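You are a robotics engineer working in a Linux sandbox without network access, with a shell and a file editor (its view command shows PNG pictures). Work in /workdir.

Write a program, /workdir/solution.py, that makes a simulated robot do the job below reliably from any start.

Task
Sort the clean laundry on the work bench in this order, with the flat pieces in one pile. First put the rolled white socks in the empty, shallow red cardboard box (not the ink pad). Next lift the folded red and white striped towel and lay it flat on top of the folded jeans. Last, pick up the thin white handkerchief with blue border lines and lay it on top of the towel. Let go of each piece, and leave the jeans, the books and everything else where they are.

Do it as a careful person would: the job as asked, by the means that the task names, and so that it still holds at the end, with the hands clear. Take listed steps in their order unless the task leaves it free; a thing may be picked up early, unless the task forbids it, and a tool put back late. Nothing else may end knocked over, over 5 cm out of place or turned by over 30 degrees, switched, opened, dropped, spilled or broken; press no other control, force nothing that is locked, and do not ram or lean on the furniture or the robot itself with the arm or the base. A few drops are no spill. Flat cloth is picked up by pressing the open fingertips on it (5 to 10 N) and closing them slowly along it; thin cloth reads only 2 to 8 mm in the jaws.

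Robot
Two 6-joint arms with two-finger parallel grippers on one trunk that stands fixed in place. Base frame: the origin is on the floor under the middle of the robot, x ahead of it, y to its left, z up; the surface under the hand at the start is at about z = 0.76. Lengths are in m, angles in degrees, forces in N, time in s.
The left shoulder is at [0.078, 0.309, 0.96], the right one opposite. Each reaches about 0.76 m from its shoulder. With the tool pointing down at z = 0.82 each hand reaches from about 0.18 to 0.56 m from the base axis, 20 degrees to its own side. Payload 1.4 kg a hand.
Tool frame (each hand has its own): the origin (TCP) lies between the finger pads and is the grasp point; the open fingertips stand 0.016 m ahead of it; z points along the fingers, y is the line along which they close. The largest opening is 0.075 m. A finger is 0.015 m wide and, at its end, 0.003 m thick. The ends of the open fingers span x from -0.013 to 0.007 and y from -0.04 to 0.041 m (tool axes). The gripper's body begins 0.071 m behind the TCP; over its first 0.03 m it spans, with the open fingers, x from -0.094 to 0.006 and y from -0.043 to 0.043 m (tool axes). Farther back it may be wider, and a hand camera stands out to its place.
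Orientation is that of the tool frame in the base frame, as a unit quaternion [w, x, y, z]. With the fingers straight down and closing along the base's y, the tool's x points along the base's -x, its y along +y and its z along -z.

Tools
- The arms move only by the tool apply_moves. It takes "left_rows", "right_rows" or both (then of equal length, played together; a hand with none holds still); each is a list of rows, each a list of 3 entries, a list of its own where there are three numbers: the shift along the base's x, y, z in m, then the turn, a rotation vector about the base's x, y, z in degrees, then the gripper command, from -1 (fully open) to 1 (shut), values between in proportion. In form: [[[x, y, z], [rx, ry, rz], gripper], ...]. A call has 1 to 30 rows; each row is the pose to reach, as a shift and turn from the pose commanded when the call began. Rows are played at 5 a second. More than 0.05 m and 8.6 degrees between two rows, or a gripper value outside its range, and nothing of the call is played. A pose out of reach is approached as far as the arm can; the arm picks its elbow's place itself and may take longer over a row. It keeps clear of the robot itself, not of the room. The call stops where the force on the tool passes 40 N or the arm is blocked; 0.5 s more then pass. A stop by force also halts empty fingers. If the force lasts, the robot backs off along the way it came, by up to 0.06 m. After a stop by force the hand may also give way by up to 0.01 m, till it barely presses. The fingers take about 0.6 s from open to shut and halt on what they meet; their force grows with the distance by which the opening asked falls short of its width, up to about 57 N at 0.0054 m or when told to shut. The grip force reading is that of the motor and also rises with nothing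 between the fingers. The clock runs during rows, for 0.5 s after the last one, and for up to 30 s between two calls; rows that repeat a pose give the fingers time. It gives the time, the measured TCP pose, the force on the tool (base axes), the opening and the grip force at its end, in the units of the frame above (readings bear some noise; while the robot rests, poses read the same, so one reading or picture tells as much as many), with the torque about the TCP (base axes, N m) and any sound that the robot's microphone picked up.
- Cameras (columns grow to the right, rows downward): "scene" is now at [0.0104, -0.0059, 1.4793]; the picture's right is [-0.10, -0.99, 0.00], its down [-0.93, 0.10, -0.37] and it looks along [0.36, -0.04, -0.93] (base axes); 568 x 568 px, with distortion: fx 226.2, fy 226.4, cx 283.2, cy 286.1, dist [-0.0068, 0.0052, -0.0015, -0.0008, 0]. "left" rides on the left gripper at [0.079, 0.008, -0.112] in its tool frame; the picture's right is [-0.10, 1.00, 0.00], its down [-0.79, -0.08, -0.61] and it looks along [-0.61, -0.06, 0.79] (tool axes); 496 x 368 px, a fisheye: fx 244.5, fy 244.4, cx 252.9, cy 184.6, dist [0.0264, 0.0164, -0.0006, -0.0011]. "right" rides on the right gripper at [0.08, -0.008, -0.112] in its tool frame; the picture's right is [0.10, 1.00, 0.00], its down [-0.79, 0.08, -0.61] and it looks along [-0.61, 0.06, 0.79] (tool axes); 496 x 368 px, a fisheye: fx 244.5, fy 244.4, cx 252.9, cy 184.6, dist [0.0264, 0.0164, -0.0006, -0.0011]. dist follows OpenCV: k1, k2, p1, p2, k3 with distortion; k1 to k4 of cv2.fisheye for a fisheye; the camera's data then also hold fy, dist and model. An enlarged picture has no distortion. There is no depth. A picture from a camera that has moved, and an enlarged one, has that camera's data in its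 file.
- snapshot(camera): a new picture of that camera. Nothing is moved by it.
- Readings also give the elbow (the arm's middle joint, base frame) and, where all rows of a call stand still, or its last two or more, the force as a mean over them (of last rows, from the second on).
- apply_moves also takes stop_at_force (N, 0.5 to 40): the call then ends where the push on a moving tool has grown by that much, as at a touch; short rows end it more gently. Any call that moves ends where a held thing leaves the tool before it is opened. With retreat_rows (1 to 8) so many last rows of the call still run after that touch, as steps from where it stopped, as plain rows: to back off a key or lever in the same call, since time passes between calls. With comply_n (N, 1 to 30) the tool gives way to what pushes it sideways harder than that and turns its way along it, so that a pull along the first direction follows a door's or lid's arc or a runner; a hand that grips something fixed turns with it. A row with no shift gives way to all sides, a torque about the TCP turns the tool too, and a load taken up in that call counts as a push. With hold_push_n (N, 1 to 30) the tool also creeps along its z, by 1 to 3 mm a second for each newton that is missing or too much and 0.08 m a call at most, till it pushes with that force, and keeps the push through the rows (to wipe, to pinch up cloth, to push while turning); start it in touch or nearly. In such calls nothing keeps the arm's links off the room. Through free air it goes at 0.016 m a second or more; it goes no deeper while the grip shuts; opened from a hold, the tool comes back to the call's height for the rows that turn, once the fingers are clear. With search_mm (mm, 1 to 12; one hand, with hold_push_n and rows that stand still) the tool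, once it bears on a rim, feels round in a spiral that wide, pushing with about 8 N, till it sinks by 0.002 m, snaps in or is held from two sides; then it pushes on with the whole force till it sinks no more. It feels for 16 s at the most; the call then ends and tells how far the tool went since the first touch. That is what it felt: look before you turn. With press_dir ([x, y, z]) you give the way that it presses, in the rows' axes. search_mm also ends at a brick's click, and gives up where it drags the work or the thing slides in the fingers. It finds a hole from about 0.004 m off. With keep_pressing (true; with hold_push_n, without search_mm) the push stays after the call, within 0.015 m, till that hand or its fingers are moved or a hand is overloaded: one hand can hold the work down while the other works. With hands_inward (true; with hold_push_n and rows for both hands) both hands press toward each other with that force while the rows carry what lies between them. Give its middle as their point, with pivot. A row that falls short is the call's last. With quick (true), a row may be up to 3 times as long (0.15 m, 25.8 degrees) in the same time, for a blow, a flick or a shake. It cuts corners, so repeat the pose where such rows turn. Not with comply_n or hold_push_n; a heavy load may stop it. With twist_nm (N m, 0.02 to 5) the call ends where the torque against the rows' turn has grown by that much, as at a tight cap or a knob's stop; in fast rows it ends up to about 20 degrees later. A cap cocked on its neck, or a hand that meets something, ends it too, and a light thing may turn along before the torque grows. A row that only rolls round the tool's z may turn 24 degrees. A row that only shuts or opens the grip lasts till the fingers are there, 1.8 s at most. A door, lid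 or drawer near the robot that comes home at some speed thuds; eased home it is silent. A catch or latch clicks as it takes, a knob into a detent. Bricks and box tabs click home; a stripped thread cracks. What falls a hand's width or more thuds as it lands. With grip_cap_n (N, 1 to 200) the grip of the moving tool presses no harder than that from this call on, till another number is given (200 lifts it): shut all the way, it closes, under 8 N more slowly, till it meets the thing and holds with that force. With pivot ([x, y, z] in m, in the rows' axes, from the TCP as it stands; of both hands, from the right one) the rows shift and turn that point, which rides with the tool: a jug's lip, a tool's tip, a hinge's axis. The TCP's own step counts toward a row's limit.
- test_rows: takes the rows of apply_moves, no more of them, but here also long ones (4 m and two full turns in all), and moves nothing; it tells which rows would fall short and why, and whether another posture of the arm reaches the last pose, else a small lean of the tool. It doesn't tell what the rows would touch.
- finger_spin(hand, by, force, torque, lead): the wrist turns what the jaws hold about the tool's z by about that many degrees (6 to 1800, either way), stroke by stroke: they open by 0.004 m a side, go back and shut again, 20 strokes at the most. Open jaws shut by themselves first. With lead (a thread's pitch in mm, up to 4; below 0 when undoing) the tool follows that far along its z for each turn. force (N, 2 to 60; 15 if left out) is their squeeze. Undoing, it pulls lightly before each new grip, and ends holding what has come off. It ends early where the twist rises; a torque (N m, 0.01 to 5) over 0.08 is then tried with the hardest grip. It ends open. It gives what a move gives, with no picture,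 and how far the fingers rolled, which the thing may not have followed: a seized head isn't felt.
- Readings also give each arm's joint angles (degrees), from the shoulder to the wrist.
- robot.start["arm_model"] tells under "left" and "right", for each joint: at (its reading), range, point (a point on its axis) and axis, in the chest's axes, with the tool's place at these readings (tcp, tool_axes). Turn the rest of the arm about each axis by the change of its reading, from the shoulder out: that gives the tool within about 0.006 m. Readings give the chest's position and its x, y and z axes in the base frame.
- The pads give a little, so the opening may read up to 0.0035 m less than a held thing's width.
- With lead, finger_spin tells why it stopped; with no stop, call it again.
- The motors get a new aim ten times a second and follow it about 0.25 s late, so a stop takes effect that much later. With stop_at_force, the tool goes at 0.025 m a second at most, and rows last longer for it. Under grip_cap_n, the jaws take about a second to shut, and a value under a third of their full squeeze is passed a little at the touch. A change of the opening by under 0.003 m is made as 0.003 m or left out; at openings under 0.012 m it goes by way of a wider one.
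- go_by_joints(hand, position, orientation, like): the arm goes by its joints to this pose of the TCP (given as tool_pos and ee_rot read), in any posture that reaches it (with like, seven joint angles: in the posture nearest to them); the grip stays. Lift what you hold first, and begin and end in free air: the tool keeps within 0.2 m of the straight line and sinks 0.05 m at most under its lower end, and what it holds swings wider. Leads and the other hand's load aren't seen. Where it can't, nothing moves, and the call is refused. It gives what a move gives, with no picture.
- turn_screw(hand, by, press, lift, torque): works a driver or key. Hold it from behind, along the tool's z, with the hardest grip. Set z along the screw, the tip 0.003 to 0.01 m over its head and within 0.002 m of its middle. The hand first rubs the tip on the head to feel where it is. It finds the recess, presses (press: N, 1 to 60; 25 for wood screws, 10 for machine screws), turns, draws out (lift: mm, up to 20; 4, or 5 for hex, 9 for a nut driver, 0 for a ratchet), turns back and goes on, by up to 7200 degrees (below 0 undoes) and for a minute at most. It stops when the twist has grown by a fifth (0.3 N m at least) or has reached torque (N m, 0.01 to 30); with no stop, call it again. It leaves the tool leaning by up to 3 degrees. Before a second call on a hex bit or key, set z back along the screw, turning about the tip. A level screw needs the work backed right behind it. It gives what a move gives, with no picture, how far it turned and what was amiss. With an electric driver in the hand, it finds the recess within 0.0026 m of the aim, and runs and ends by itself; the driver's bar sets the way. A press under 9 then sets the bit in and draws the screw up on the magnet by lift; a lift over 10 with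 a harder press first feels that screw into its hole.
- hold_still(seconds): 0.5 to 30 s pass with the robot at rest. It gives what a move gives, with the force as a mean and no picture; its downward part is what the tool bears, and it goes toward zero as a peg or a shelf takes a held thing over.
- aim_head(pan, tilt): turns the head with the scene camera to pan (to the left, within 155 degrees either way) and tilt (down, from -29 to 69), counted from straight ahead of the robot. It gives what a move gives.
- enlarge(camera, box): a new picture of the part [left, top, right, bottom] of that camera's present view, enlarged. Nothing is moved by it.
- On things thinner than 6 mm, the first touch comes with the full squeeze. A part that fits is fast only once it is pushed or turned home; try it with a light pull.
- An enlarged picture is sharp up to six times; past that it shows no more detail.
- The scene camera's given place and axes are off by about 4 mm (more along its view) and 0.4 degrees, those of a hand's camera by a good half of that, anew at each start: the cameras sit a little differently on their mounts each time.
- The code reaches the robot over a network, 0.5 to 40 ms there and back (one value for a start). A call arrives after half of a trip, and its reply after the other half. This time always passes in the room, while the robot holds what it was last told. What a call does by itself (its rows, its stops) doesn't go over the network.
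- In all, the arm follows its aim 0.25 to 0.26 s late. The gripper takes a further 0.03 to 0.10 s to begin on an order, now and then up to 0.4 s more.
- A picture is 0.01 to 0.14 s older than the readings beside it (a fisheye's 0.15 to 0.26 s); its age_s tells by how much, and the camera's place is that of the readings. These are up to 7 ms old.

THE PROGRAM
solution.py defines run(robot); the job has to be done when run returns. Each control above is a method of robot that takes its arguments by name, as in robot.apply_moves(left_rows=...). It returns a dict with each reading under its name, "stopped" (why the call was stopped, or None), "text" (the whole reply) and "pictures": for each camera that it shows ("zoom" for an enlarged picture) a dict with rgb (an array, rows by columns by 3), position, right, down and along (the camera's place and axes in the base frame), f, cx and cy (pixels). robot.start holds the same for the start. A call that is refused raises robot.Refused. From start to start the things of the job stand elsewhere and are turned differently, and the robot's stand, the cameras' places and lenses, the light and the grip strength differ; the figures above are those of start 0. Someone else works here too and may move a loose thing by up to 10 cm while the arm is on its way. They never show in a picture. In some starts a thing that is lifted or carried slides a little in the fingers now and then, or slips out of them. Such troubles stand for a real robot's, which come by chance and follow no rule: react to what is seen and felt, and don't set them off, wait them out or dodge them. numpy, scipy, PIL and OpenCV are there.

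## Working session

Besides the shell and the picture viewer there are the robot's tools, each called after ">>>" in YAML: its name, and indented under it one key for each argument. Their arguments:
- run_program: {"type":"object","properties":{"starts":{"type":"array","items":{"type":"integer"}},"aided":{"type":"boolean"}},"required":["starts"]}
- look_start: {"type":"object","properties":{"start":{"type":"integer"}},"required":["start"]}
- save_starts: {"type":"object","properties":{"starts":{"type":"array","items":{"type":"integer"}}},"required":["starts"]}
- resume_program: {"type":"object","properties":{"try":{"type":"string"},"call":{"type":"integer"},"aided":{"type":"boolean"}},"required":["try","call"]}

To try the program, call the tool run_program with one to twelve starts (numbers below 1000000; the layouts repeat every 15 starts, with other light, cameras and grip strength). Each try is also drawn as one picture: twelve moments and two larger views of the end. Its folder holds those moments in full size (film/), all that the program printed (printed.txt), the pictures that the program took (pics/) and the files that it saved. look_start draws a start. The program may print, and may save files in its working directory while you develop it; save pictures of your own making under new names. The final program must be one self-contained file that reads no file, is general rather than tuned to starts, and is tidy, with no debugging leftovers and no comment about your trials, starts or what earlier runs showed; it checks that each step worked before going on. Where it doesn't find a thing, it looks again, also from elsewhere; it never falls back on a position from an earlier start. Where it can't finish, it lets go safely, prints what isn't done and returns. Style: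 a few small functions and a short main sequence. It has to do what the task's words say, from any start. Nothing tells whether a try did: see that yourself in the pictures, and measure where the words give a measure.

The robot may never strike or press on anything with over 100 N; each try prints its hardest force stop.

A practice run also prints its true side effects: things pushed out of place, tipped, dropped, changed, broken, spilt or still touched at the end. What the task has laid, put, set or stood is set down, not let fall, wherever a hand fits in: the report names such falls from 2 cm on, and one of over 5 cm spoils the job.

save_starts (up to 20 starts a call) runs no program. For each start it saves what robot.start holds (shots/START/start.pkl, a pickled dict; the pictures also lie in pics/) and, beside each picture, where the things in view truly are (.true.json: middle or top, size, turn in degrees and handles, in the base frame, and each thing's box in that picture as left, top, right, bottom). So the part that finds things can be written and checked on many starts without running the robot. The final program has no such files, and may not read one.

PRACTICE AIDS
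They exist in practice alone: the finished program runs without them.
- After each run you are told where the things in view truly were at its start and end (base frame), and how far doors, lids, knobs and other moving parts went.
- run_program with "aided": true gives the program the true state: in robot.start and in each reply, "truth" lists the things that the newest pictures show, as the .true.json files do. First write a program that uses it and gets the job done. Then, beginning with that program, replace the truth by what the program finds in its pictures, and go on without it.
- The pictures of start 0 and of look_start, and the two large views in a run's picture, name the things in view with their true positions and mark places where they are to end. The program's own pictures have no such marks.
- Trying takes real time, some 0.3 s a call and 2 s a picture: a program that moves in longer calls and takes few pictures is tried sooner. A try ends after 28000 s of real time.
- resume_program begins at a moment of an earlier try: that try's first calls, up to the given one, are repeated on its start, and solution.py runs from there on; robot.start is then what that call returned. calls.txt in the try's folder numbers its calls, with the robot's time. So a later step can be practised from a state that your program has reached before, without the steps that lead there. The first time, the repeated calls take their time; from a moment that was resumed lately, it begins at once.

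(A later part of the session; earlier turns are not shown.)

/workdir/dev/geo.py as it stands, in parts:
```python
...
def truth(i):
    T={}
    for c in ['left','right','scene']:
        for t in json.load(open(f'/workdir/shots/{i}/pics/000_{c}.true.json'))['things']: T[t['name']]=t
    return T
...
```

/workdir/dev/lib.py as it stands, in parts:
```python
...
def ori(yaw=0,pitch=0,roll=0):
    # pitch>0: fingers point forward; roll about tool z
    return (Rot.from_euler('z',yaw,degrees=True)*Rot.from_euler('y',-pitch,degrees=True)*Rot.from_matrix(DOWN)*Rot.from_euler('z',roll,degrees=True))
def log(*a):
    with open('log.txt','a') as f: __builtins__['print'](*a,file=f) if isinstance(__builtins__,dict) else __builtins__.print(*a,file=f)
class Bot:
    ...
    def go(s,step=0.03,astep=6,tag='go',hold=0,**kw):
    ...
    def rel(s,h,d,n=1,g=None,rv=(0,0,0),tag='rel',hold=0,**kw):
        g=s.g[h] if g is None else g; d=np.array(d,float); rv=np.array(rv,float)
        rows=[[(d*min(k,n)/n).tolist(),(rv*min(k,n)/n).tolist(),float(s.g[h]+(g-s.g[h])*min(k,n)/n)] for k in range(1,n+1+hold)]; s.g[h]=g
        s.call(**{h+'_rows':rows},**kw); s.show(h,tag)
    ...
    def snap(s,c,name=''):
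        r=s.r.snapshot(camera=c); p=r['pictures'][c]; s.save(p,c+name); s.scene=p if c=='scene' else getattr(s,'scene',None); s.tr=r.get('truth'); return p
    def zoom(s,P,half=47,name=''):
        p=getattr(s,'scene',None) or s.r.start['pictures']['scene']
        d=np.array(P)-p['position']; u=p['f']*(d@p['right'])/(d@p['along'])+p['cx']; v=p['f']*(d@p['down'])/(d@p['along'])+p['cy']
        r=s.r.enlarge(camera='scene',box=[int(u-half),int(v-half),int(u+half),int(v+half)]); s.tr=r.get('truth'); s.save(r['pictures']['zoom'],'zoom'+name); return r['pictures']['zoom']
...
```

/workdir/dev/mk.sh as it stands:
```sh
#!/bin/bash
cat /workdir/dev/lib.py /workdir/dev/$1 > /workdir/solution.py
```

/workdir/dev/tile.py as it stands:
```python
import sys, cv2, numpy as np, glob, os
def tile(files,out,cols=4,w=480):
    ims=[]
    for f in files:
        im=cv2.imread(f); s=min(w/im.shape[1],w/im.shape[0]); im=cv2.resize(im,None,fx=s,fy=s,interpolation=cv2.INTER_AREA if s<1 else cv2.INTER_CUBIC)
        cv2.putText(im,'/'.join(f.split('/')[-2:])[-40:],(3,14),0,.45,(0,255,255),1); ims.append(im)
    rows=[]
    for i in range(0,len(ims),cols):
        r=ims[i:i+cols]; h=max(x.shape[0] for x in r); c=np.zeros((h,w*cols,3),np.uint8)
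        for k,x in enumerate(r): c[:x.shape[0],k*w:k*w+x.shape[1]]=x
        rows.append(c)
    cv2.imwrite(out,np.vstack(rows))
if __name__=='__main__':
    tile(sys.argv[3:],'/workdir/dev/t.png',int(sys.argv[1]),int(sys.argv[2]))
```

View /workdir/start0/pics/000_scene.png

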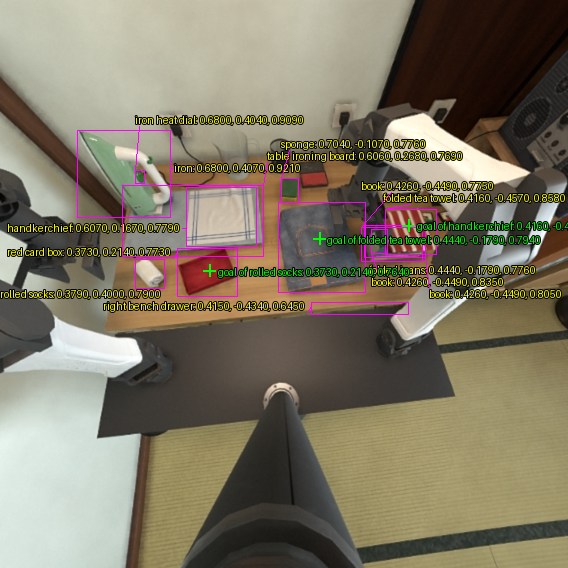

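```bash
cd /workdir; ls runs/006_start10 runs/006_start10/* | head -80; cat runs/006_start10/log.txt | cut -c1-220
```

```text
runs/006_start10/01_scene.pkl
runs/006_start10/01_scene.png
runs/006_start10/02_left.pkl
runs/006_start10/02_left.png
runs/006_start10/03_right.pkl
runs/006_start10/03_right.png
runs/006_start10/04_zoom.pkl
runs/006_start10/04_zoom.png
runs/006_start10/05_left.pkl
runs/006_start10/05_left.png
runs/006_start10/06_right.pkl
runs/006_start10/06_right.png
runs/006_start10/07_left.pkl
runs/006_start10/07_left.png
runs/006_start10/08_right.pkl
runs/006_start10/08_right.png
runs/006_start10/09_zoom.pkl
runs/006_start10/09_zoom.png
runs/006_start10/10_zoom.pkl
runs/006_start10/10_zoom.png
runs/006_start10/11_zoom.pkl
runs/006_start10/11_zoom.png
runs/006_start10/12_zoom.pkl
runs/006_start10/12_zoom.png
runs/006_start10/13_zoom.pkl
runs/006_start10/13_zoom.png
runs/006_start10/14_zoom.pkl
runs/006_start10/14_zoom.png
runs/006_start10/calls.txt
runs/006_start10/film.png
runs/006_start10/log.txt
runs/006_start10/printed.txt
runs/006_start10/solution.py

runs/006_start10:
01_scene.pkl
01_scene.png
02_left.pkl
02_left.png
03_right.pkl
03_right.png
04_zoom.pkl
04_zoom.png
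05_left.pkl
05_left.png
06_right.pkl
06_right.png
07_left.pkl
07_left.png
08_right.pkl
08_right.png
09_zoom.pkl
09_zoom.png
10_zoom.pkl
10_zoom.png
11_zoom.pkl
11_zoom.png
12_zoom.pkl
12_zoom.png
13_zoom.pkl
13_zoom.png
14_zoom.pkl
14_zoom.png
calls.txt
film
film.png
log.txt
pics
printed.txt
solution.py

runs/006_start10/film:
00_0s.png
01_5s.png
02_5s.png
03_11s.png
04_17s.png
05_26s.png
06_26s.png
07_31s.png
go         t=4.0 left pos [0.217 0.477 1.019] z [ 0.14  0.09 -0.99] F [-1.5, -2.2, -2.7] w 0.075 q [-47, -6, 0, 100, 76, 87, -16]
go         t=4.0 right pos [ 0.218 -0.538  1.029] z [ 0.19 -0.17 -0.97] F [-1.4, 6.9, -5.7] w 0.075 q [-56, 0, 0, 92, 73, 86, -15]
go         t=7.7 right pos [ 0.397 -0.203  1.   ] z [ 0.47  0.18 -0.87] F [-5.3, -2.2, -3.0] w 0.075 q [15, 0, 0, 103, 47, 86, -3]
go         t=10.6 left pos [0.514 0.42  0.897] z [ 0.37 -0.21 -0.9 ] F [-10.0, -2.8, -1.5] w 0.037 q [-17, 36, 0, 75, 50, 71, -44]
go         t=10.6 right pos [0.526 0.208 0.899] z [ 0.58  0.63 -0.51] F [-11.6, -12.0, 0.4] w 0.0374 q [47, 62, 0, 45, 12, 90, 0]
go         t=11.9 left pos [0.52  0.416 0.818] z [ 0.38 -0.21 -0.9 ] F [0.8, 1.6, 1.8] w 0.037 q [-17, 41, 0, 85, 34, 71, -44]
go         t=11.9 right pos [0.518 0.209 0.809] z [ 0.54  0.61 -0.58] F [-4.4, -5.0, 0.9] w 0.0374 q [48, 71, 0, 46, 7, 90, 0]
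go         t=12.6 left pos [0.514 0.414 0.809] z [ 0.37 -0.22 -0.91] F [0.1, 0.2, 2.3] w 0.037 q [-17, 42, 0, 86, 33, 71, -44]
go         t=12.6 right pos [0.518 0.21  0.807] z [ 0.54  0.61 -0.58] F [3.6, 2.1, 4.2] w 0.0374 q [48, 71, 0, 46, 7, 90, 0]
press      t=14.8 left pos [0.516 0.415 0.793] z [ 0.37 -0.22 -0.9 ] F [-0.5, 2.1, 9.5] w 0.0372 q [-17, 43, 0, 88, 30, 71, -44]
press      t=16.9 right pos [0.518 0.21  0.805] z [ 0.55  0.6  -0.58] F [-6.9, -8.5, 13.9] w 0.0374 q [48, 71, 0, 46, 7, 90, 0]
shut       t=25.9 left pos [0.522 0.413 0.792] z [ 0.4  -0.22 -0.89] F [-0.5, 0.2, 7.6] w 0.0 q [-16, 43, 0, 88, 28, 71, -43]
shut       t=25.9 right pos [0.518 0.21  0.804] z [ 0.55  0.6  -0.58] F [-9.9, -11.6, 13.2] w 0.0 q [48, 71, 0, 46, 7, 90, 0]
   HK ([0.621, 0.323, 0.779], [[0.506, 0.451, 0.779], [0.492, 0.206, 0.78], [0.74, 0.194, 0.779], [0.748, 0.442, 0.781]], 0.99)
go         t=27.8 left pos [0.502 0.412 0.844] z [ 0.31 -0.22 -0.93] F [3.0, 0.6, -1.5] w 0.0 q [-16, 39, 0, 82, 44, 72, -44]
go         t=27.8 right pos [0.516 0.208 0.816] z [ 0.55  0.62 -0.55] F [10.0, 9.8, -2.5] w 0.0 q [48, 68, 0, 52, 3, 89, 0]
   HK ([0.62, 0.322, 0.779], [[0.5, 0.451, 0.779], [0.492, 0.205, 0.78], [0.74, 0.194, 0.779], [0.748, 0.442, 0.781]], 1.0)
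go         t=30.9 left pos [0.514 0.372 1.054] z [ 0.38 -0.2  -0.9 ] F [-4.5, -0.1, -2.7] w 0.0 q [-11, 40, 0, 31, 87, 74, -38]
      ! left hand out of reach, approached as far as the arm can: row 13 (row 13: joint 4 at its end (1 is at the shoulder); short by 0.019 m and 0.0 degrees)
go         t=30.9 right pos [0.513 0.167 1.06 ] z [ 0.62  0.65 -0.45] F [-5.7, -4.4, -4.8] w 0.0 q [45, 46, 0, 42, 27, 89, 0]
      ! left hand out of reach, approached as far as the arm can: row 13 (row 13: joint 4 at its end (1 is at the shoulder); short by 0.019 m and 0.0 degrees)
   HK ([0.62, 0.322, 0.779], [[0.5, 0.451, 0.779], [0.492, 0.205, 0.78], [0.74, 0.194, 0.779], [0.748, 0.442, 0.781]], 1.0)
go         t=34.5 left pos [0.572 0.097 1.061] z [ 0.51 -0.43 -0.74] F [-2.4, 1.5, -0.7] w 0.0 q [18, 47, 0, 24, 67, 75, -16]
go         t=34.5 right pos [ 0.573 -0.098  1.069] z [ 0.64  0.25 -0.73] F [3.7, 1.1, 1.9] w 0.0 q [21, 41, 0, 34, 60, 89, 0]
   HK ([0.62, 0.322, 0.779], [[0.5, 0.451, 0.779], [0.492, 0.205, 0.78], [0.74, 0.194, 0.779], [0.748, 0.442, 0.781]], 1.0)
go         t=36.2 left pos [0.577 0.094 1.004] z [ 0.45 -0.38 -0.81] F [6.9, -1.5, 2.9] w 0.0 q [19, 50, 0, 31, 64, 78, -16]
go         t=36.2 right pos [ 0.573 -0.098  1.012] z [ 0.55  0.21 -0.81] F [-6.3, -1.7, -2.9] w 0.0 q [21, 45, 0, 38, 60, 90, 0]
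go         t=38.9 left pos [0.453 0.094 0.903] z [ 0.31 -0.27 -0.91] F [5.0, -1.9, -0.2] w 0.0 q [26, 27, 0, 88, 40, 84, -12]
go         t=38.9 right pos [ 0.452 -0.099  0.897] z [ 0.35  0.18 -0.92] F [4.1, 2.6, 0.0] w 0.0 q [27, 27, 0, 90, 39, 90, 0]
   HK ([0.62, 0.322, 0.779], [[0.5, 0.451, 0.779], [0.492, 0.205, 0.78], [0.74, 0.194, 0.779], [0.748, 0.442, 0.781]], 1.0)
go         t=41.5 left pos [0.352 0.094 0.823] z [ 0.33 -0.27 -0.91] F [3.9, -2.3, -2.6] w 0.0 q [34, 16, 0, 124, 14, 88, -4]
go         t=41.5 right pos [ 0.351 -0.096  0.824] z [ 0.35  0.24 -0.91] F [1.4, -0.1, -1.4] w 0.0 q [35, 16, 0, 125, 13, 89, 0]
   HK ([0.62, 0.322, 0.779], [[0.5, 0.451, 0.779], [0.492, 0.205, 0.78], [0.74, 0.194, 0.779], [0.748, 0.442, 0.781]], 1.0)
go         t=42.8 left pos [0.352 0.092 0.823] z [ 0.33 -0.27 -0.91] F [2.5, -1.8, -0.4] w 0.0381 q [35, 16, 0, 124, 13, 88, -4]
go         t=42.8 right pos [ 0.352 -0.096  0.824] z [ 0.35  0.24 -0.9 ] F [2.2, 1.9, -0.2] w 0.0381 q [35, 16, 0, 125, 13, 90, 0]
go         t=44.1 left pos [0.33  0.094 0.925] z [ 0.32 -0.27 -0.91] F [-1.1, 1.4, -3.1] w 0.0381 q [36, 3, 0, 115, 37, 88, -2]
go         t=44.1 right pos [ 0.332 -0.1    0.924] z [ 0.34  0.25 -0.91] F [2.6, 0.9, -1.6] w 0.0381 q [36, 2, 0, 115, 37, 89, 0]
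go         t=47.8 left pos [0.222 0.477 1.024] z [ 0.17  0.09 -0.98] F [-1.9, -5.7, -5.5] w 0.0381 q [-46, -6, 0, 99, 76, 86, -16]
go         t=47.8 right pos [ 0.22  -0.537  1.034] z [ 0.21 -0.17 -0.96] F [-1.9, 4.8, -4.5] w 0.0381 q [-56, 0, 0, 92, 73, 85, -15]
   HK ([0.62, 0.322, 0.779], [[0.5, 0.451, 0.779], [0.492, 0.205, 0.78], [0.74, 0.194, 0.779], [0.748, 0.442, 0.781]], 1.0)
```

```bash
cd /workdir/dev; cat > tab.py <<'E'
from geo import *
for i in range(15):
    T=truth(i); s=f'{i:2d} '
    for n in ['rolled socks','red card box','folded jeans','folded tea towel','book','handkerchief','ironing board']:
        k=[x for x in T if n.split()[-1] in x]
        t=T.get(n) or (T[k[0]] if k else None)
        s+= f"| {n.split()[-1][:5]} {t['centre'][0]:.3f} {t['centre'][1]:+.3f} {t.get('yaw',0):+4.0f} " if t else '| -- '
    print(s)
print(list(truth(0)))
for k,v in truth(0).items(): print(k,v)
E
python3 tab.py
```

```text
 0 | socks 0.379 +0.400 -140 | box 0.373 +0.214 -162 | jeans 0.444 -0.179  +95 | towel 0.416 -0.457  -90 | book 0.426 -0.449  -90 | handk 0.607 +0.167   +0 | board 0.606 +0.268  -90 
 1 | socks 0.288 +0.479  +70 | box 0.278 +0.299  +99 | jeans 0.470 +0.002  -87 | towel 0.449 -0.309  -87 | book 0.458 -0.299  -87 | handk 0.606 +0.325   +0 | -- 
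 2 | socks 0.428 +0.284 -115 | box 0.414 +0.122   -7 | jeans 0.533 -0.170  -96 | towel 0.494 -0.467  -91 | book 0.505 -0.459  -91 | handk 0.705 +0.150   +0 | -- 
 3 | socks 0.240 +0.423  +92 | box 0.367 +0.279   +5 | jeans 0.360 -0.016  -84 | towel 0.402 -0.286  -89 | book 0.412 -0.277  -89 | handk 0.588 +0.340   +0 | board 0.586 +0.441  -89 
 4 | socks 0.382 +0.450  +91 | box 0.301 +0.178  +63 | jeans 0.432 -0.086  -95 | towel 0.366 -0.390  -95 | book 0.377 -0.382  -95 | handk 0.613 +0.214   +0 | board 0.622 +0.314  -95 
 5 | socks 0.298 +0.478  +61 | box 0.346 +0.260   +2 | jeans 0.398 -0.029  -88 | towel 0.424 -0.300  -86 | book 0.434 -0.290  -86 | handk 0.572 +0.336   +0 | -- 
 6 | socks 0.380 +0.308 +157 | box 0.385 +0.149  -92 | jeans 0.375 -0.136  -96 | towel 0.414 -0.401  -92 | book 0.424 -0.393  -92 | handk 0.633 +0.214   +0 | -- 
 7 | socks 0.319 +0.375  +75 | box 0.365 +0.226 -178 | jeans 0.447 -0.058  -87 | towel 0.438 -0.336  -88 | book 0.447 -0.327  -88 | handk 0.607 +0.294   +0 | -- 
 8 | socks 0.307 +0.330  -13 | box 0.279 +0.196 -101 | jeans 0.416 -0.101  +86 | towel 0.386 -0.390  -90 | book 0.396 -0.382  -90 | handk 0.585 +0.231   +0 | -- 
 9 | socks 0.400 +0.228  +64 | box 0.313 +0.054  +94 | jeans 0.461 -0.216  -96 | towel 0.390 -0.519  -96 | book 0.401 -0.511  -96 | handk 0.647 +0.082   +0 | -- 
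10 | socks 0.325 +0.470  -49 | box 0.333 +0.279  +93 | jeans 0.457 -0.002  +90 | towel 0.435 -0.309  -89 | book 0.444 -0.300  -89 | handk 0.619 +0.317   +0 | -- 
11 | socks 0.396 +0.263 -132 | box 0.397 +0.120  -98 | jeans 0.481 -0.125  -95 | towel 0.413 -0.429  -95 | book 0.424 -0.421  -95 | handk 0.663 +0.174   +0 | -- 
12 | socks 0.333 +0.416 +129 | box 0.290 +0.216  -77 | jeans 0.416 -0.024  -89 | towel 0.380 -0.333  -89 | book 0.389 -0.324  -89 | handk 0.568 +0.292   +0 | board 0.566 +0.393  -89 
13 | socks 0.329 +0.309 -138 | box 0.333 +0.138 -101 | jeans 0.399 -0.102  -92 | towel 0.362 -0.402  -95 | book 0.373 -0.395  -95 | handk 0.612 +0.201   +0 | -- 
14 | socks 0.444 +0.427 -163 | box 0.337 +0.190 +134 | jeans 0.379 -0.117  -91 | towel 0.422 -0.402  -92 | book 0.433 -0.393  -92 | handk 0.642 +0.213   +0 | -- 
['rolled socks', 'red box', 'folded tea towel', 'folded jeans', 'handkerchief', 'book', 'red card box', 'iron', 'right bench drawer', 'iron heat dial', 'rubber stamp', 'table ironing board', 'sponge']
rolled socks {'name': 'rolled socks', 'centre': [0.379, 0.4, 0.79], 'size': [0.085, 0.07, 0.059], 'yaw': -140.0, 'tilt': 0, 'foot_top_z': [0.76, 0.819], 'box': [135, 259, 164, 288]}
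red box {'name': 'red box', 'top': [0.373, 0.214, 0.764], 'size': [0.106, 0.164], 'yaw': -162.0}
folded tea towel {'name': 'folded tea towel', 'centre': [0.416, -0.457, 0.858], 'size': [0.158, 0.164, 0.017], 'yaw': -90.0, 'tilt': 0, 'foot_top_z': [0.85, 0.867], 'box': [385, 209, 436, 254]}
folded jeans {'name': 'folded jeans', 'centre': [0.444, -0.179, 0.776], 'size': [0.281, 0.341, 0.031], 'yaw': 95.0, 'tilt': 0, 'foot_top_z': [0.759, 0.792], 'box': [278, 202, 365, 292]}
handkerchief {'name': 'handkerchief', 'centre': [0.607, 0.167, 0.779], 'corners': [[0.733, 0.049, 0.779], [0.73, 0.29, 0.781], [0.481, 0.291, 0.779], [0.485, 0.042, 0.78]], 'top_z': 0.789, 'own_corners': [[0.481, 0.291, 0.779], [0.485, 0.042, 0.78], [0.733, 0.049, 0.779], [0.73, 0.29, 0.781]], 'lies_open': 1.0, 'box': [186, 187, 256, 246]}
book {'name': 'book', 'centre': [0.426, -0.449, 0.775], 'size': [0.182, 0.128, 0.03], 'yaw': -90.0, 'tilt': 0, 'foot_top_z': [0.76, 0.79], 'box': [361, 227, 422, 261]}
red card box {'name': 'red card box', 'centre': [0.373, 0.214, 0.773], 'size': [0.112, 0.17, 0.026], 'yaw': -162.0, 'tilt': 0, 'foot_top_z': [0.76, 0.786], 'box': [177, 248, 237, 296]}
iron {'name': 'iron', 'centre': [0.68, 0.407, 0.921], 'size': [0.286, 0.115, 0.151], 'yaw': -98.0, 'tilt': 90, 'foot_top_z': [0.778, 1.064], 'handles': [[0.68, 0.354, 0.914]], 'box': [77, 130, 170, 217]}
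right bench drawer {'name': 'right bench drawer', 'centre': [0.415, -0.434, 0.645], 'handles': [[0.198, -0.435, 0.669]], 'moves': 'slides', 'axis': [-1.0, -0.01, 0.0], 'now': 0.0, 'shut_open': [0.0, 0.32], 'box': [311, 302, 408, 314]}
iron heat dial {'name': 'iron heat dial', 'centre': [0.68, 0.404, 0.909], 'handles': [[0.68, 0.404, 0.909]], 'moves': 'turns', 'axis': [-0.01, 1.0, 0.0], 'pivot': [0.68, 0.409, 0.909], 'now': 0.0, 'shut_open': [0.0, 270.0], 'box': [135, 170, 144, 183]}
rubber stamp {'name': 'rubber stamp', 'centre': [0.675, -0.357, 0.799], 'size': [0.062, 0.032, 0.078], 'yaw': -90.0, 'tilt': 0, 'foot_top_z': [0.76, 0.838], 'handles': [[0.675, -0.357, 0.821]]}
table ironing board {'name': 'table ironing board', 'centre': [0.606, 0.268, 0.769], 'size': [0.5, 0.28, 0.018], 'yaw': -90.0, 'tilt': 0, 'foot_top_z': [0.76, 0.778], 'box': [122, 185, 263, 256]}
sponge {'name': 'sponge', 'centre': [0.704, -0.107, 0.776], 'corners': [[0.753, -0.085, 0.763], [0.664, -0.07, 0.763], [0.654, -0.129, 0.777], [0.743, -0.144, 0.789]], 'top_z': 0.792, 'box': [281, 178, 298, 202]}
```

```bash
cd /workdir/dev; cat > e6.py <<'E'
SH={'left':np.array([.06,.3]),'right':np.array([.06,-.3])}
def pitch_for(h,P,lo=12):
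    r=np.hypot(*(P[:2]-SH[h]))
    lo=max(lo,int((P[2]-.93)*280))
    for p in range(lo,85):
        a=np.radians(p); R=r-.24*np.sin(a)+.044*np.cos(a)-.02; Z=P[2]+.24*np.cos(a)+.044*np.sin(a)-.96
        if np.hypot(R,Z)<.50: return p
    return 85
def pose(h,P,az=None,lo=12):
    P=np.array(P,float); d=P[:2]-SH[h]; a=np.degrees(np.arctan2(d[1],d[0])) if az is None else az
    R=ori(a,pitch_for(h,P,lo)); return P-.016*R.as_matrix()[:,2],R
def hk(b,tag=''):
    t=b.T('handkerchief'); log('   HK',tag,t and (t['centre'],t['own_corners'],t['lies_open']))
LAY={0:(.607,.167),1:(.606,.325),2:(.705,.15),3:(.588,.34),4:(.613,.214),5:(.572,.336),6:(.633,.214),7:(.607,.294),8:(.585,.231),9:(.647,.082),10:(.619,.317),11:(.663,.174),12:(.568,.292),13:(.612,.201),14:(.642,.213)}
VAR={0:'A',1:'A',4:'B',5:'B',6:'C',7:'C',8:'D',10:'D'}
def run(robot):
    b=Bot(robot)
    b.go(left=([.22,.48,1.02],ori(30,10)),right=([.22,-.54,1.03],ori(-40,15)))
    robot.aim_head(pan=0,tilt=60)
    b.snap('scene'); T={t['name']:t for t in b.tr}
    t=T['handkerchief']; c=np.array(t['centre']); j=np.array(T['folded jeans']['centre']); j[2]=.795
    i=min(LAY,key=lambda k:np.hypot(*(c[:2]-LAY[k]))); V=VAR[i]; log('variant',V)
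    C=np.array(t['own_corners'])
    rad=np.degrees(np.arctan2(j[1]-.3,j[0]-.06))
    if V in 'AB': E=(C[1]+C[2])/2; ins=.055; L=.125
    elif V=='C': E=C[1]; ins=.065; L=.177
    else: E=(C[0]+C[1])/2; ins=.03; L=.125
    u=(E-c)/np.linalg.norm(E-c); P=E-ins*u; P[2]=.779
    az=np.degrees(np.arctan2(u[1],u[0]))+90 if V!='D' else 0
    b.go(left=(*pose('left',P+[0,0,.1],az),-1),step=.04,astep=8)
    b.go(left=pose('left',P+[0,0,.02],az)); b.go(left=pose('left',P+[0,0,.015],az))
    b.snap('left')
    b.rel('left',[0,0,-.035],7,hold=2,tag='press')
    b.rel('left',[0,0,0],10,g=1,hold=2,tag='shut')
    b.snap('left'); hk(b)
    b.go(left=pose('left',P+[0,0,.08]+u*.02,az),step=.015)
    b.zoom(c,60); hk(b)
    hang=2*L-ins
    if V=='D': w=np.array([-1.,0,0]); az2=-30
    else: w=np.array([np.sin(np.radians(rad)),-np.cos(np.radians(rad)),0]); az2=rad
    if V=='B':
        b.go(left=pose('left',j-w*.1+[0,0,.13],az2+15),step=.015,astep=3)
        b.zoom(j+[0,.1,.0],80); hk(b)
    else:
        b.go(left=pose('left',P+[-.03,-.03,hang+.03],az),step=.02)
        b.zoom(c+[-.1,0,.1],80); hk(b,'up')
        b.go(left=pose('left',j-w*L+[0,0,hang+.02],az2),step=.02,astep=3)
        b.zoom(j+[0,0,.1],80); hk(b)
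        b.go(left=pose('left',j-w*(L-.02)+[0,0,hang-.04],az2),step=.015)
        b.go(left=pose('left',j-w*.02+[0,0,.09],az2),step=.015)
    b.go(left=pose('left',j+w*(L-ins)+[0,0,.012],az2),step=.015)
    b.zoom(j,70); hk(b)
    b.rel('left',[0,0,0],5,g=-1,hold=2)
    b.rel('left',[0,0,.12],5)
    b.go(left=([.22,.48,1.02],ori(30,10)),step=.04,astep=8)
    b.zoom(j,60,'end'); hk(b,'end'); log('goal',j)
E
./mk.sh e6.py
```

```text
(no output)
```

>>> run_program:
  starts: [0,1,4,5,6,7,8,10]
  aided: true

```text
start 0: the program ran to its end; ended at 44 s after 24 calls; force stops 0; side effects: none; picture: runs/007_start0/film.png
truly, at the start (base frame, m): rolled socks middle [0.379, 0.4, 0.79], turned -140.0 degrees; red box top [0.373, 0.214, 0.764], turned -162.0 degrees; folded tea towel middle [0.416, -0.457, 0.858], turned -90.0 degrees; folded jeans middle [0.444, -0.179, 0.776], turned 95.0 degrees; handkerchief middle [0.607, 0.167, 0.779], its own corners [[0.481, 0.291, 0.779], [0.485, 0.042, 0.78], [0.733, 0.049, 0.779], [0.73, 0.29, 0.781]], 100% lying open; book middle [0.426, -0.449, 0.835], turned -90.0 degrees; book middle [0.426, -0.449, 0.805], turned -90.0 degrees; book middle [0.426, -0.449, 0.775], turned -90.0 degrees; red card box middle [0.373, 0.214, 0.773], turned -162.0 degrees; iron middle [0.68, 0.407, 0.921], turned -98.0 degrees; right bench drawer middle [0.415, -0.434, 0.645], slid to 0.0 (shut 0.0, open 0.32); iron heat dial middle [0.68, 0.404, 0.909], turned to 0.0 degrees (shut 0.0, open 270.0); rubber stamp middle [0.675, -0.357, 0.799], turned -90.0 degrees; table ironing board middle [0.606, 0.268, 0.769], turned -90.0 degrees; sponge middle [0.704, -0.107, 0.776]
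truly, at the end (base frame, m): rolled socks middle [0.379, 0.4, 0.79], turned -140.0 degrees; red box top [0.373, 0.214, 0.764], turned -162.0 degrees; folded tea towel middle [0.416, -0.457, 0.858], turned -90.0 degrees; folded jeans middle [0.444, -0.179, 0.776], turned 95.0 degrees; handkerchief middle [0.432, -0.185, 0.801], its own corners [[0.499, -0.082, 0.8], [0.392, -0.206, 0.792], [0.386, -0.184, 0.794], [0.533, -0.16, 0.792]], 46% lying open; book middle [0.426, -0.449, 0.835], turned -90.0 degrees; recipe card middle [0.282, -0.669, 0.761], turned -90.0 degrees; book middle [0.426, -0.449, 0.805], turned -90.0 degrees; book middle [0.426, -0.449, 0.775], turned -90.0 degrees; recipe card middle [0.387, -0.669, 0.761], turned -90.0 degrees; red card box middle [0.373, 0.214, 0.773], turned -162.0 degrees; cassette middle [0.522, -0.598, 0.764], turned -100.0 degrees; right bench drawer middle [0.415, -0.434, 0.645], slid to 0.0 (shut 0.0, open 0.32); cassette middle [0.518, -0.728, 0.764], turned -82.0 degrees
truly, parts that move: right bench drawer slides from 0 (shut) to 320 (open) mm: 0 at the start, 0 to 0 on the way, 0 at the end; iron heat dial turns from 0 (shut) to 270 (open) degrees: 0 at the start, 0 to 0 on the way, 0 at the end; left bench drawer slides from 0 (shut) to 320 (open) mm: 0 at the start, 0 to 0 on the way, 0 at the end

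start 1: the program ran to its end; ended at 37 s after 24 calls; force stops 0; side effects: none; picture: runs/007_start1/film.png
truly, at the start (base frame, m): rolled socks middle [0.288, 0.479, 0.79], turned 70.0 degrees; red box top [0.278, 0.299, 0.764], turned 99.0 degrees; folded tea towel middle [0.449, -0.309, 0.858], turned -87.0 degrees; folded jeans middle [0.47, 0.002, 0.776], turned -87.0 degrees; handkerchief middle [0.606, 0.325, 0.779], its own corners [[0.474, 0.442, 0.779], [0.491, 0.194, 0.78], [0.739, 0.214, 0.779], [0.723, 0.455, 0.781]], 100% lying open; red card box middle [0.278, 0.299, 0.773], turned 99.0 degrees; book middle [0.458, -0.299, 0.835], turned -87.0 degrees; book middle [0.458, -0.299, 0.805], turned -87.0 degrees; book middle [0.458, -0.299, 0.775], turned -87.0 degrees; left bench drawer middle [0.41, 0.324, 0.645], slid to 0.0 (shut 0.0, open 0.32); right bench drawer middle [0.446, -0.285, 0.645], slid to 0.0 (shut 0.0, open 0.32)
truly, at the end (base frame, m): rolled socks middle [0.288, 0.479, 0.79], turned 70.0 degrees; red box top [0.278, 0.299, 0.764], turned 99.0 degrees; folded tea towel middle [0.449, -0.309, 0.858], turned -87.0 degrees; folded jeans middle [0.47, 0.002, 0.776], turned -87.0 degrees; handkerchief middle [0.477, 0.008, 0.802], its own corners [[0.496, 0.082, 0.804], [0.46, 0.025, 0.792], [0.455, -0.027, 0.794], [0.565, 0.071, 0.792]], 45% lying open; recipe card middle [0.327, -0.528, 0.761], turned -87.0 degrees; red card box middle [0.278, 0.299, 0.773], turned 99.0 degrees; recipe card middle [0.431, -0.521, 0.761], turned -87.0 degrees; book middle [0.458, -0.299, 0.835], turned -87.0 degrees; book middle [0.458, -0.299, 0.805], turned -87.0 degrees; book middle [0.458, -0.299, 0.775],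 turned -87.0 degrees; cassette middle [0.565, -0.573, 0.764], turned -79.0 degrees; cassette middle [0.562, -0.443, 0.764], turned -97.0 degrees; left bench drawer middle [0.41, 0.324, 0.645], slid to 0.0 (shut 0.0, open 0.32)
truly, parts that move: left bench drawer slides from 0 (shut) to 320 (open) mm: 0 at the start, 0 to 0 on the way, 0 at the end; right bench drawer slides from 0 (shut) to 320 (open) mm: 0 at the start, 0 to 0 on the way, 0 at the end; iron heat dial turns from 0 (shut) to 270 (open) degrees: 0 at the start, 0 to 0 on the way, 0 at the end

start 4: the program ran to its end; ended at 33 s after 20 calls; force stops 0; side effects: none; picture: runs/007_start4/film.png
truly, at the start (base frame, m): rolled socks middle [0.382, 0.45, 0.79], turned 91.0 degrees; red box top [0.301, 0.178, 0.764], turned 63.0 degrees; folded tea towel middle [0.366, -0.39, 0.858], turned -95.0 degrees; folded jeans middle [0.432, -0.086, 0.776], turned -95.0 degrees; handkerchief middle [0.613, 0.214, 0.779], its own corners [[0.499, 0.349, 0.779], [0.481, 0.101, 0.78], [0.728, 0.085, 0.779], [0.747, 0.326, 0.781]], 100% lying open; book middle [0.377, -0.382, 0.835], turned -95.0 degrees; red card box middle [0.301, 0.178, 0.773], turned 63.0 degrees; book middle [0.377, -0.382, 0.805], turned -95.0 degrees; book middle [0.377, -0.382, 0.775], turned -95.0 degrees; left bench drawer middle [0.419, 0.241, 0.645], slid to 0.0 (shut 0.0, open 0.32); table ironing board middle [0.622, 0.314, 0.769], turned -95.0 degrees
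truly, at the end (base frame, m): rolled socks middle [0.382, 0.45, 0.79], turned 91.0 degrees; red box top [0.301, 0.178, 0.764], turned 63.0 degrees; folded tea towel middle [0.366, -0.39, 0.858], turned -95.0 degrees; folded jeans middle [0.432, -0.086, 0.776], turned -95.0 degrees; handkerchief middle [0.429, -0.081, 0.797], its own corners [[0.443, 0.061, 0.79], [0.432, -0.086, 0.792], [0.435, -0.086, 0.795], [0.567, -0.048, 0.794]], 56% lying open; recipe card middle [0.213, -0.589, 0.761], turned -95.0 degrees; recipe card middle [0.318, -0.598, 0.761], turned -95.0 degrees; book middle [0.377, -0.382, 0.835], turned -95.0 degrees; book middle [0.377, -0.382, 0.805], turned -95.0 degrees; book middle [0.377, -0.382, 0.775], turned -95.0 degrees; cassette middle [0.458, -0.54, 0.764], turned -105.0 degrees; cassette middle [0.442, -0.669, 0.764], turned -87.0 degrees; red card box middle [0.301, 0.178, 0.773], turned 63.0 degrees; cassette middle [0.532, -0.672, 0.764], turned -100.0 degrees; disc player skip key middle [0.587, -0.565, 0.801], slid to -0.0 (shut 0.0, open 0.002); disc player play key middle [0.589, -0.536, 0.801], slid to -0.0 (shut 0.0, open 0.002)
truly, parts that move: left bench drawer slides from 0 (shut) to 320 (open) mm: 0 at the start, 0 to 0 on the way, 0 at the end; disc player skip key slides from 0 (shut) to 2 (open) mm: -0 at the start, -0 to -0 on the way, -0 at the end; disc player play key slides from 0 (shut) to 2 (open) mm: -0 at the start, -0 to -0 on the way, -0 at the end; iron heat dial turns from 0 (shut) to 270 (open) degrees: 0 at the start, 0 to 0 on the way, 0 at the end; right bench drawer slides from 0 (shut) to 320 (open) mm: 0 at the start, 0 to 0 on the way, 0 at the end

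start 5: the program ran to its end; ended at 38 s after 20 calls; force stops 0; side effects: none; picture: runs/007_start5/film.png
truly, at the start (base frame, m): rolled socks middle [0.298, 0.478, 0.79], turned 61.0 degrees; red box top [0.346, 0.26, 0.764], turned 2.0 degrees; folded tea towel middle [0.424, -0.3, 0.858], turned -86.0 degrees; folded jeans middle [0.398, -0.029, 0.776], turned -88.0 degrees; handkerchief middle [0.572, 0.336, 0.779], its own corners [[0.438, 0.451, 0.779], [0.459, 0.203, 0.78], [0.706, 0.227, 0.779], [0.686, 0.468, 0.781]], 100% lying open; red card box middle [0.346, 0.26, 0.773], turned 2.0 degrees; book middle [0.434, -0.29, 0.835], turned -86.0 degrees; book middle [0.434, -0.29, 0.805], turned -86.0 degrees; book middle [0.434, -0.29, 0.775], turned -86.0 degrees; left bench drawer middle [0.375, 0.332, 0.645], slid to 0.0 (shut 0.0, open 0.32); right bench drawer middle [0.422, -0.276, 0.645], slid to 0.0 (shut 0.0, open 0.32)
truly, at the end (base frame, m): rolled socks middle [0.298, 0.478, 0.79], turned 61.0 degrees; red box top [0.346, 0.26, 0.764], turned 2.0 degrees; folded tea towel middle [0.424, -0.3, 0.858], turned -86.0 degrees; folded jeans middle [0.398, -0.029, 0.776], turned -88.0 degrees; handkerchief middle [0.399, -0.031, 0.798], its own corners [[0.435, 0.105, 0.792], [0.383, -0.029, 0.792], [0.395, -0.036, 0.794], [0.537, 0.001, 0.794]], 56% lying open; recipe card middle [0.306, -0.521, 0.761], turned -86.0 degrees; recipe card middle [0.41, -0.513, 0.761], turned -86.0 degrees; red card box middle [0.346, 0.26, 0.773], turned 2.0 degrees; book middle [0.434, -0.29, 0.835], turned -86.0 degrees; book middle [0.434, -0.29, 0.805], turned -86.0 degrees; book middle [0.434, -0.29, 0.775], turned -86.0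 degrees; cassette middle [0.545, -0.563, 0.764], turned -78.0 degrees; table ironing board middle [0.564, 0.437, 0.769], turned -86.0 degrees; cassette middle [0.54, -0.433, 0.764], turned -96.0 degrees; iron heat dial middle [0.628, 0.578, 0.909], turned to 0.0 degrees (shut 0.0, open 270.0); iron middle [0.628, 0.581, 0.921], turned -94.0 degrees
truly, parts that move: left bench drawer slides from 0 (shut) to 320 (open) mm: 0 at the start, 0 to 0 on the way, 0 at the end; right bench drawer slides from 0 (shut) to 320 (open) mm: 0 at the start, 0 to 0 on the way, 0 at the end; iron heat dial turns from 0 (shut) to 270 (open) degrees: 0 at the start, 0 to 0 on the way, 0 at the end

start 6: the program ran to its end; ended at 45 s after 24 calls; force stops 0; side effects: none; picture: runs/007_start6/film.png
truly, at the start (base frame, m): rolled socks middle [0.38, 0.308, 0.79], turned 157.0 degrees; red box top [0.385, 0.149, 0.764], turned -92.0 degrees; folded tea towel middle [0.414, -0.401, 0.858], turned -92.0 degrees; folded jeans middle [0.375, -0.136, 0.776], turned -96.0 degrees; handkerchief middle [0.633, 0.214, 0.779], its own corners [[0.513, 0.343, 0.779], [0.506, 0.095, 0.78], [0.754, 0.09, 0.779], [0.762, 0.332, 0.781]], 100% lying open; red card box middle [0.385, 0.149, 0.773], turned -92.0 degrees; book middle [0.424, -0.393, 0.835], turned -92.0 degrees; book middle [0.424, -0.393, 0.805], turned -92.0 degrees; book middle [0.424, -0.393, 0.775], turned -92.0 degrees; right bench drawer middle [0.414, -0.377, 0.645], slid to 0.0 (shut 0.0, open 0.32); left bench drawer middle [0.437, 0.232, 0.645], slid to 0.0 (shut 0.0, open 0.32)
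truly, at the end (base frame, m): rolled socks middle [0.38, 0.308, 0.79], turned 157.0 degrees; red box top [0.385, 0.149, 0.764], turned -92.0 degrees; folded tea towel middle [0.414, -0.401, 0.858], turned -92.0 degrees; folded jeans middle [0.375, -0.136, 0.776], turned -96.0 degrees; handkerchief middle [0.39, -0.15, 0.801], its own corners [[0.361, -0.033, 0.793], [0.306, -0.203, 0.792], [0.363, -0.101, 0.792], [0.546, -0.123, 0.799]], 50% lying open; recipe card middle [0.271, -0.607, 0.761], turned -92.0 degrees; book middle [0.424, -0.393, 0.835], turned -92.0 degrees; recipe card middle [0.376, -0.611, 0.761], turned -92.0 degrees; book middle [0.424, -0.393, 0.805], turned -92.0 degrees; book middle [0.424, -0.393, 0.775], turned -92.0 degrees; cassette middle [0.513, -0.546, 0.764], turned -102.0 degrees; cassette middle [0.503, -0.676, 0.764], turned -84.0 degrees; right bench drawer middle [0.414, -0.377, 0.645], slid to 0.0 (shut 0.0, open 0.32); red card box middle [0.385, 0.149, 0.773], turned -92.0 degrees
truly, parts that move: right bench drawer slides from 0 (shut) to 320 (open) mm: 0 at the start, 0 to 0 on the way, 0 at the end; left bench drawer slides from 0 (shut) to 320 (open) mm: 0 at the start, 0 to 0 on the way, 0 at the end; iron heat dial turns from 0 (shut) to 270 (open) degrees: 0 at the start, 0 to 0 on the way, 0 at the end

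start 7: the program ran to its end; ended at 37 s after 24 calls; force stops 0; side effects: none; picture: runs/007_start7/film.png
truly, at the start (base frame, m): rolled socks middle [0.319, 0.375, 0.79], turned 75.0 degrees; red box top [0.365, 0.226, 0.764], turned -178.0 degrees; folded tea towel middle [0.438, -0.336, 0.858], turned -88.0 degrees; folded jeans middle [0.447, -0.058, 0.776], turned -87.0 degrees; handkerchief middle [0.607, 0.294, 0.779], its own corners [[0.477, 0.413, 0.779], [0.49, 0.165, 0.78], [0.737, 0.18, 0.779], [0.726, 0.422, 0.781]], 100% lying open; red card box middle [0.365, 0.226, 0.773], turned -178.0 degrees; book middle [0.447, -0.327, 0.835], turned -88.0 degrees; book middle [0.447, -0.327, 0.805], turned -88.0 degrees; book middle [0.447, -0.327, 0.775], turned -88.0 degrees; left bench drawer middle [0.411, 0.297, 0.645], slid to 0.0 (shut 0.0, open 0.32); right bench drawer middle [0.436, -0.313, 0.645], slid to 0.0 (shut 0.0, open 0.32); rubber stamp middle [0.693, -0.227, 0.799], turned -88.0 degrees
truly, at the end (base frame, m): rolled socks middle [0.319, 0.375, 0.79], turned 75.0 degrees; red box top [0.365, 0.226, 0.764], turned -178.0 degrees; folded tea towel middle [0.438, -0.336, 0.858], turned -88.0 degrees; folded jeans middle [0.447, -0.058, 0.776], turned -87.0 degrees; handkerchief middle [0.451, -0.058, 0.799], its own corners [[0.419, 0.027, 0.792], [0.385, -0.144, 0.792], [0.513, -0.066, 0.794], [0.551, 0.052, 0.792]], 56% lying open; recipe card middle [0.312, -0.553, 0.761], turned -88.0 degrees; recipe card middle [0.417, -0.549, 0.761], turned -88.0 degrees; book middle [0.447, -0.327, 0.835], turned -88.0 degrees; book middle [0.447, -0.327, 0.805], turned -88.0 degrees; red card box middle [0.365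, 0.226, 0.773], turned -178.0 degrees; book middle [0.447, -0.327, 0.775], turned -88.0 degrees; cassette middle [0.549, -0.473, 0.764], turned -98.0 degrees; cassette middle [0.549, -0.603, 0.764], turned -80.0 degrees
truly, parts that move: left bench drawer slides from 0 (shut) to 320 (open) mm: 0 at the start, 0 to 0 on the way, 0 at the end; right bench drawer slides from 0 (shut) to 320 (open) mm: 0 at the start, 0 to 0 on the way, 0 at the end; iron heat dial turns from 0 (shut) to 270 (open) degrees: 0 at the start, 0 to 0 on the way, 0 at the end

start 8: the program ran to its end; ended at 37 s after 24 calls; force stops 0; side effects: none; picture: runs/007_start8/film.png
truly, at the start (base frame, m): rolled socks middle [0.307, 0.33, 0.79], turned -13.0 degrees; red box top [0.279, 0.196, 0.764], turned -101.0 degrees; folded tea towel middle [0.386, -0.39, 0.858], turned -90.0 degrees; folded jeans middle [0.416, -0.101, 0.776], turned 86.0 degrees; handkerchief middle [0.585, 0.231, 0.779], its own corners [[0.461, 0.356, 0.779], [0.462, 0.108, 0.78], [0.71, 0.111, 0.779], [0.71, 0.353, 0.781]], 100% lying open; red card box middle [0.279, 0.196, 0.773], turned -101.0 degrees; book middle [0.396, -0.382, 0.835], turned -90.0 degrees; book middle [0.396, -0.382, 0.805], turned -90.0 degrees; book middle [0.396, -0.382, 0.775], turned -90.0 degrees; right bench drawer middle [0.385, -0.367, 0.645], slid to 0.0 (shut 0.0, open 0.32); rubber stamp middle [0.647, -0.293, 0.799], turned -90.0 degrees; left bench drawer middle [0.389, 0.243, 0.645], slid to 0.0 (shut 0.0, open 0.32); sponge middle [0.678, -0.044, 0.776]
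truly, at the end (base frame, m): rolled socks middle [0.307, 0.33, 0.79], turned -13.0 degrees; red box top [0.279, 0.196, 0.764], turned -101.0 degrees; folded tea towel middle [0.386, -0.39, 0.858], turned -90.0 degrees; folded jeans middle [0.416, -0.101, 0.776], turned 86.0 degrees; handkerchief middle [0.584, 0.23, 0.78], its own corners [[0.455, 0.342, 0.779], [0.459, 0.116, 0.78], [0.707, 0.106, 0.779], [0.704, 0.355, 0.781]], 97% lying open; recipe card middle [0.25, -0.601, 0.761], turned -90.0 degrees; book middle [0.396, -0.382, 0.835], turned -90.0 degrees; recipe card middle [0.355, -0.602, 0.761], turned -90.0 degrees; book middle [0.396, -0.382, 0.805], turned -90.0 degrees; book middle [0.396, -0.382, 0.775], turned -90.0 degrees; cassette middle [0.49, -0.532, 0.764], turned -100.0 degrees; red card box middle [0.279, 0.196, 0.773], turned -101.0 degrees; cassette middle [0.484, -0.662, 0.764], turned -82.0 degrees; right bench drawer middle [0.385, -0.367, 0.645], slid to 0.0 (shut 0.0, open 0.32)
truly, parts that move: right bench drawer slides from 0 (shut) to 320 (open) mm: 0 at the start, 0 to 0 on the way, 0 at the end; left bench drawer slides from 0 (shut) to 320 (open) mm: 0 at the start, 0 to 0 on the way, 0 at the end; iron heat dial turns from 0 (shut) to 270 (open) degrees: 0 at the start, 0 to 0 on the way, 0 at the end

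start 10: the program ran to its end; ended at 39 s after 24 calls; force stops 0; side effects: none; picture: runs/007_start10/film.png
truly, at the start (base frame, m): rolled socks middle [0.325, 0.47, 0.79], turned -49.0 degrees; red box top [0.333, 0.279, 0.764], turned 93.0 degrees; folded tea towel middle [0.435, -0.309, 0.858], turned -89.0 degrees; folded jeans middle [0.457, -0.002, 0.776], turned 90.0 degrees; handkerchief middle [0.619, 0.317, 0.779], its own corners [[0.491, 0.44, 0.779], [0.499, 0.191, 0.78], [0.746, 0.201, 0.779], [0.741, 0.442, 0.781]], 100% lying open; red card box middle [0.333, 0.279, 0.773], turned 93.0 degrees; book middle [0.444, -0.3, 0.835], turned -89.0 degrees; book middle [0.444, -0.3, 0.805], turned -89.0 degrees; book middle [0.444, -0.3, 0.775], turned -89.0 degrees; right bench drawer middle [0.433, -0.285, 0.645], slid to 0.0 (shut 0.0, open 0.32)
truly, at the end (base frame, m): rolled socks middle [0.325, 0.47, 0.79], turned -49.0 degrees; red box top [0.333, 0.279, 0.764], turned 93.0 degrees; folded tea towel middle [0.435, -0.309, 0.858], turned -89.0 degrees; folded jeans middle [0.457, -0.002, 0.776], turned 90.0 degrees; handkerchief middle [0.456, -0.011, 0.801], its own corners [[0.409, 0.01, 0.792], [0.406, -0.001, 0.792], [0.527, -0.042, 0.795], [0.575, 0.003, 0.794]], 39% lying open; recipe card middle [0.303, -0.523, 0.761], turned -89.0 degrees; recipe card middle [0.408, -0.521, 0.761], turned -89.0 degrees; red card box middle [0.333, 0.279, 0.773], turned 93.0 degrees; book middle [0.444, -0.3, 0.835], turned -89.0 degrees; book middle [0.444, -0.3, 0.805], turned -89.0 degrees; book middle [0.444, -0.3, 0.775], turned -89.0 degrees; cassette middle [0.539, -0.578, 0.764], turned -81.0 degrees; cassette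 middle [0.542, -0.448, 0.764], turned -99.0 degrees
truly, parts that move: right bench drawer slides from 0 (shut) to 320 (open) mm: 0 at the start, 0 to 0 on the way, 0 at the end; left bench drawer slides from 0 (shut) to 320 (open) mm: 0 at the start, 0 to 0 on the way, 0 at the end; iron heat dial turns from 0 (shut) to 270 (open) degrees: 0 at the start, 0 to 0 on the way, 0 at the end
```

```bash
cd /workdir; python3 dev/tile.py 4 400 runs/007_start{0,1,4,5,6,7,8,10}/*zoomend.png runs/007_start0/0[4-7]*.png; grep -h -E "variant|shut|press|HK" runs/007_start{0,8,6}/log.txt | cut -c1-170
```

```text
variant A
press      t=11.9 left pos [0.605 0.097 0.791] z [ 0.47  0.   -0.88] F [-1.6, 0.7, 4.5] w 0.0749 q [21, 66, 0, 46, 40, 100, 20]
shut       t=21.6 left pos [0.611 0.096 0.79 ] z [ 0.49 -0.   -0.87] F [-2.9, 1.9, 3.8] w 0.002 q [21, 66, 0, 46, 38, 100, 20]
   HK  ([0.614, 0.145, 0.782], [[0.496, 0.259, 0.779], [0.515, 0.028, 0.779], [0.717, 0.028, 0.779], [0.72, 0.272, 0.781]], 0.83)
   HK  ([0.599, 0.132, 0.799], [[0.496, 0.249, 0.779], [0.544, 0.028, 0.779], [0.654, 0.022, 0.779], [0.714, 0.237, 0.781]], 0.69)
   HK up ([0.575, 0.062, 0.943], [[0.531, 0.065, 0.815], [0.549, 0.032, 0.941], [0.568, 0.052, 0.932], [0.632, 0.05, 0.826]], 0.17)
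   HK  ([0.535, -0.106, 0.945], [[0.508, -0.083, 0.813], [0.494, -0.109, 0.942], [0.529, -0.111, 0.932], [0.562, -0.151, 0.831]], 0.16)
   HK  ([0.431, -0.186, 0.801], [[0.499, -0.083, 0.802], [0.392, -0.206, 0.792], [0.386, -0.184, 0.793], [0.532, -0.16, 0.792]], 0.45)
   HK end ([0.432, -0.185, 0.801], [[0.499, -0.082, 0.8], [0.392, -0.206, 0.792], [0.386, -0.184, 0.794], [0.533, -0.16, 0.792]], 0.46)
variant D
press      t=11.1 left pos [0.489 0.232 0.794] z [ 0.21  0.01 -0.98] F [1.2, -0.2, 9.7] w 0.0748 q [9, 43, 0, 87, 37, 92, 8]
shut       t=13.5 left pos [0.491 0.232 0.796] z [ 0.22  0.02 -0.98] F [0.5, -0.2, 1.5] w 0.0598 q [9, 43, 0, 86, 37, 92, 8]
   HK  ([0.584, 0.231, 0.779], [[0.457, 0.346, 0.779], [0.459, 0.116, 0.78], [0.707, 0.106, 0.779], [0.706, 0.355, 0.781]], 0.98)
   HK  ([0.584, 0.23, 0.78], [[0.455, 0.342, 0.779], [0.459, 0.116, 0.78], [0.707, 0.106, 0.779], [0.704, 0.355, 0.781]], 0.97)
   HK up ([0.584, 0.23, 0.78], [[0.455, 0.342, 0.779], [0.459, 0.116, 0.78], [0.707, 0.106, 0.779], [0.704, 0.355, 0.781]], 0.97)
   HK  ([0.584, 0.23, 0.78], [[0.455, 0.342, 0.779], [0.459, 0.116, 0.78], [0.707, 0.106, 0.779], [0.704, 0.355, 0.781]], 0.97)
   HK  ([0.584, 0.23, 0.78], [[0.455, 0.342, 0.779], [0.459, 0.116, 0.78], [0.707, 0.106, 0.779], [0.704, 0.355, 0.781]], 0.97)
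   HK end ([0.584, 0.23, 0.78], [[0.455, 0.342, 0.779], [0.459, 0.116, 0.78], [0.707, 0.106, 0.779], [0.704, 0.355, 0.781]], 0.97)
variant C
press      t=12.0 left pos [0.554 0.14  0.796] z [ 0.15 -0.16 -0.97] F [7.9, -1.6, 9.4] w 0.075 q [18, 65, 0, 45, 57, 84, -27]
shut       t=21.0 left pos [0.552 0.135 0.795] z [ 0.15 -0.17 -0.97] F [-6.2, 0.9, 6.0] w 0.0017 q [18, 65, 0, 45, 57, 83, -27]
   HK  ([0.633, 0.213, 0.779], [[0.512, 0.341, 0.779], [0.532, 0.112, 0.781], [0.753, 0.087, 0.779], [0.761, 0.331, 0.781]], 0.96)
   HK  ([0.616, 0.207, 0.787], [[0.502, 0.34, 0.779], [0.527, 0.125, 0.795], [0.722, 0.069, 0.779], [0.75, 0.316, 0.781]], 0.93)
   HK up ([0.533, 0.095, 0.976], [[0.451, 0.107, 0.903], [0.529, 0.087, 1.075], [0.504, 0.137, 0.943], [0.591, 0.067, 0.823]], 0.16)
   HK  ([0.518, -0.048, 0.993], [[0.469, 0.021, 0.912], [0.515, -0.054, 1.095], [0.467, -0.027, 0.961], [0.564, -0.072, 0.839]], 0.16)
   HK  ([0.388, -0.151, 0.802], [[0.361, -0.033, 0.792], [0.306, -0.203, 0.792], [0.363, -0.101, 0.792], [0.545, -0.122, 0.8]], 0.48)
   HK end ([0.39, -0.15, 0.801], [[0.361, -0.033, 0.793], [0.306, -0.203, 0.792], [0.363, -0.101, 0.792], [0.546, -0.123, 0.799]], 0.5)
```

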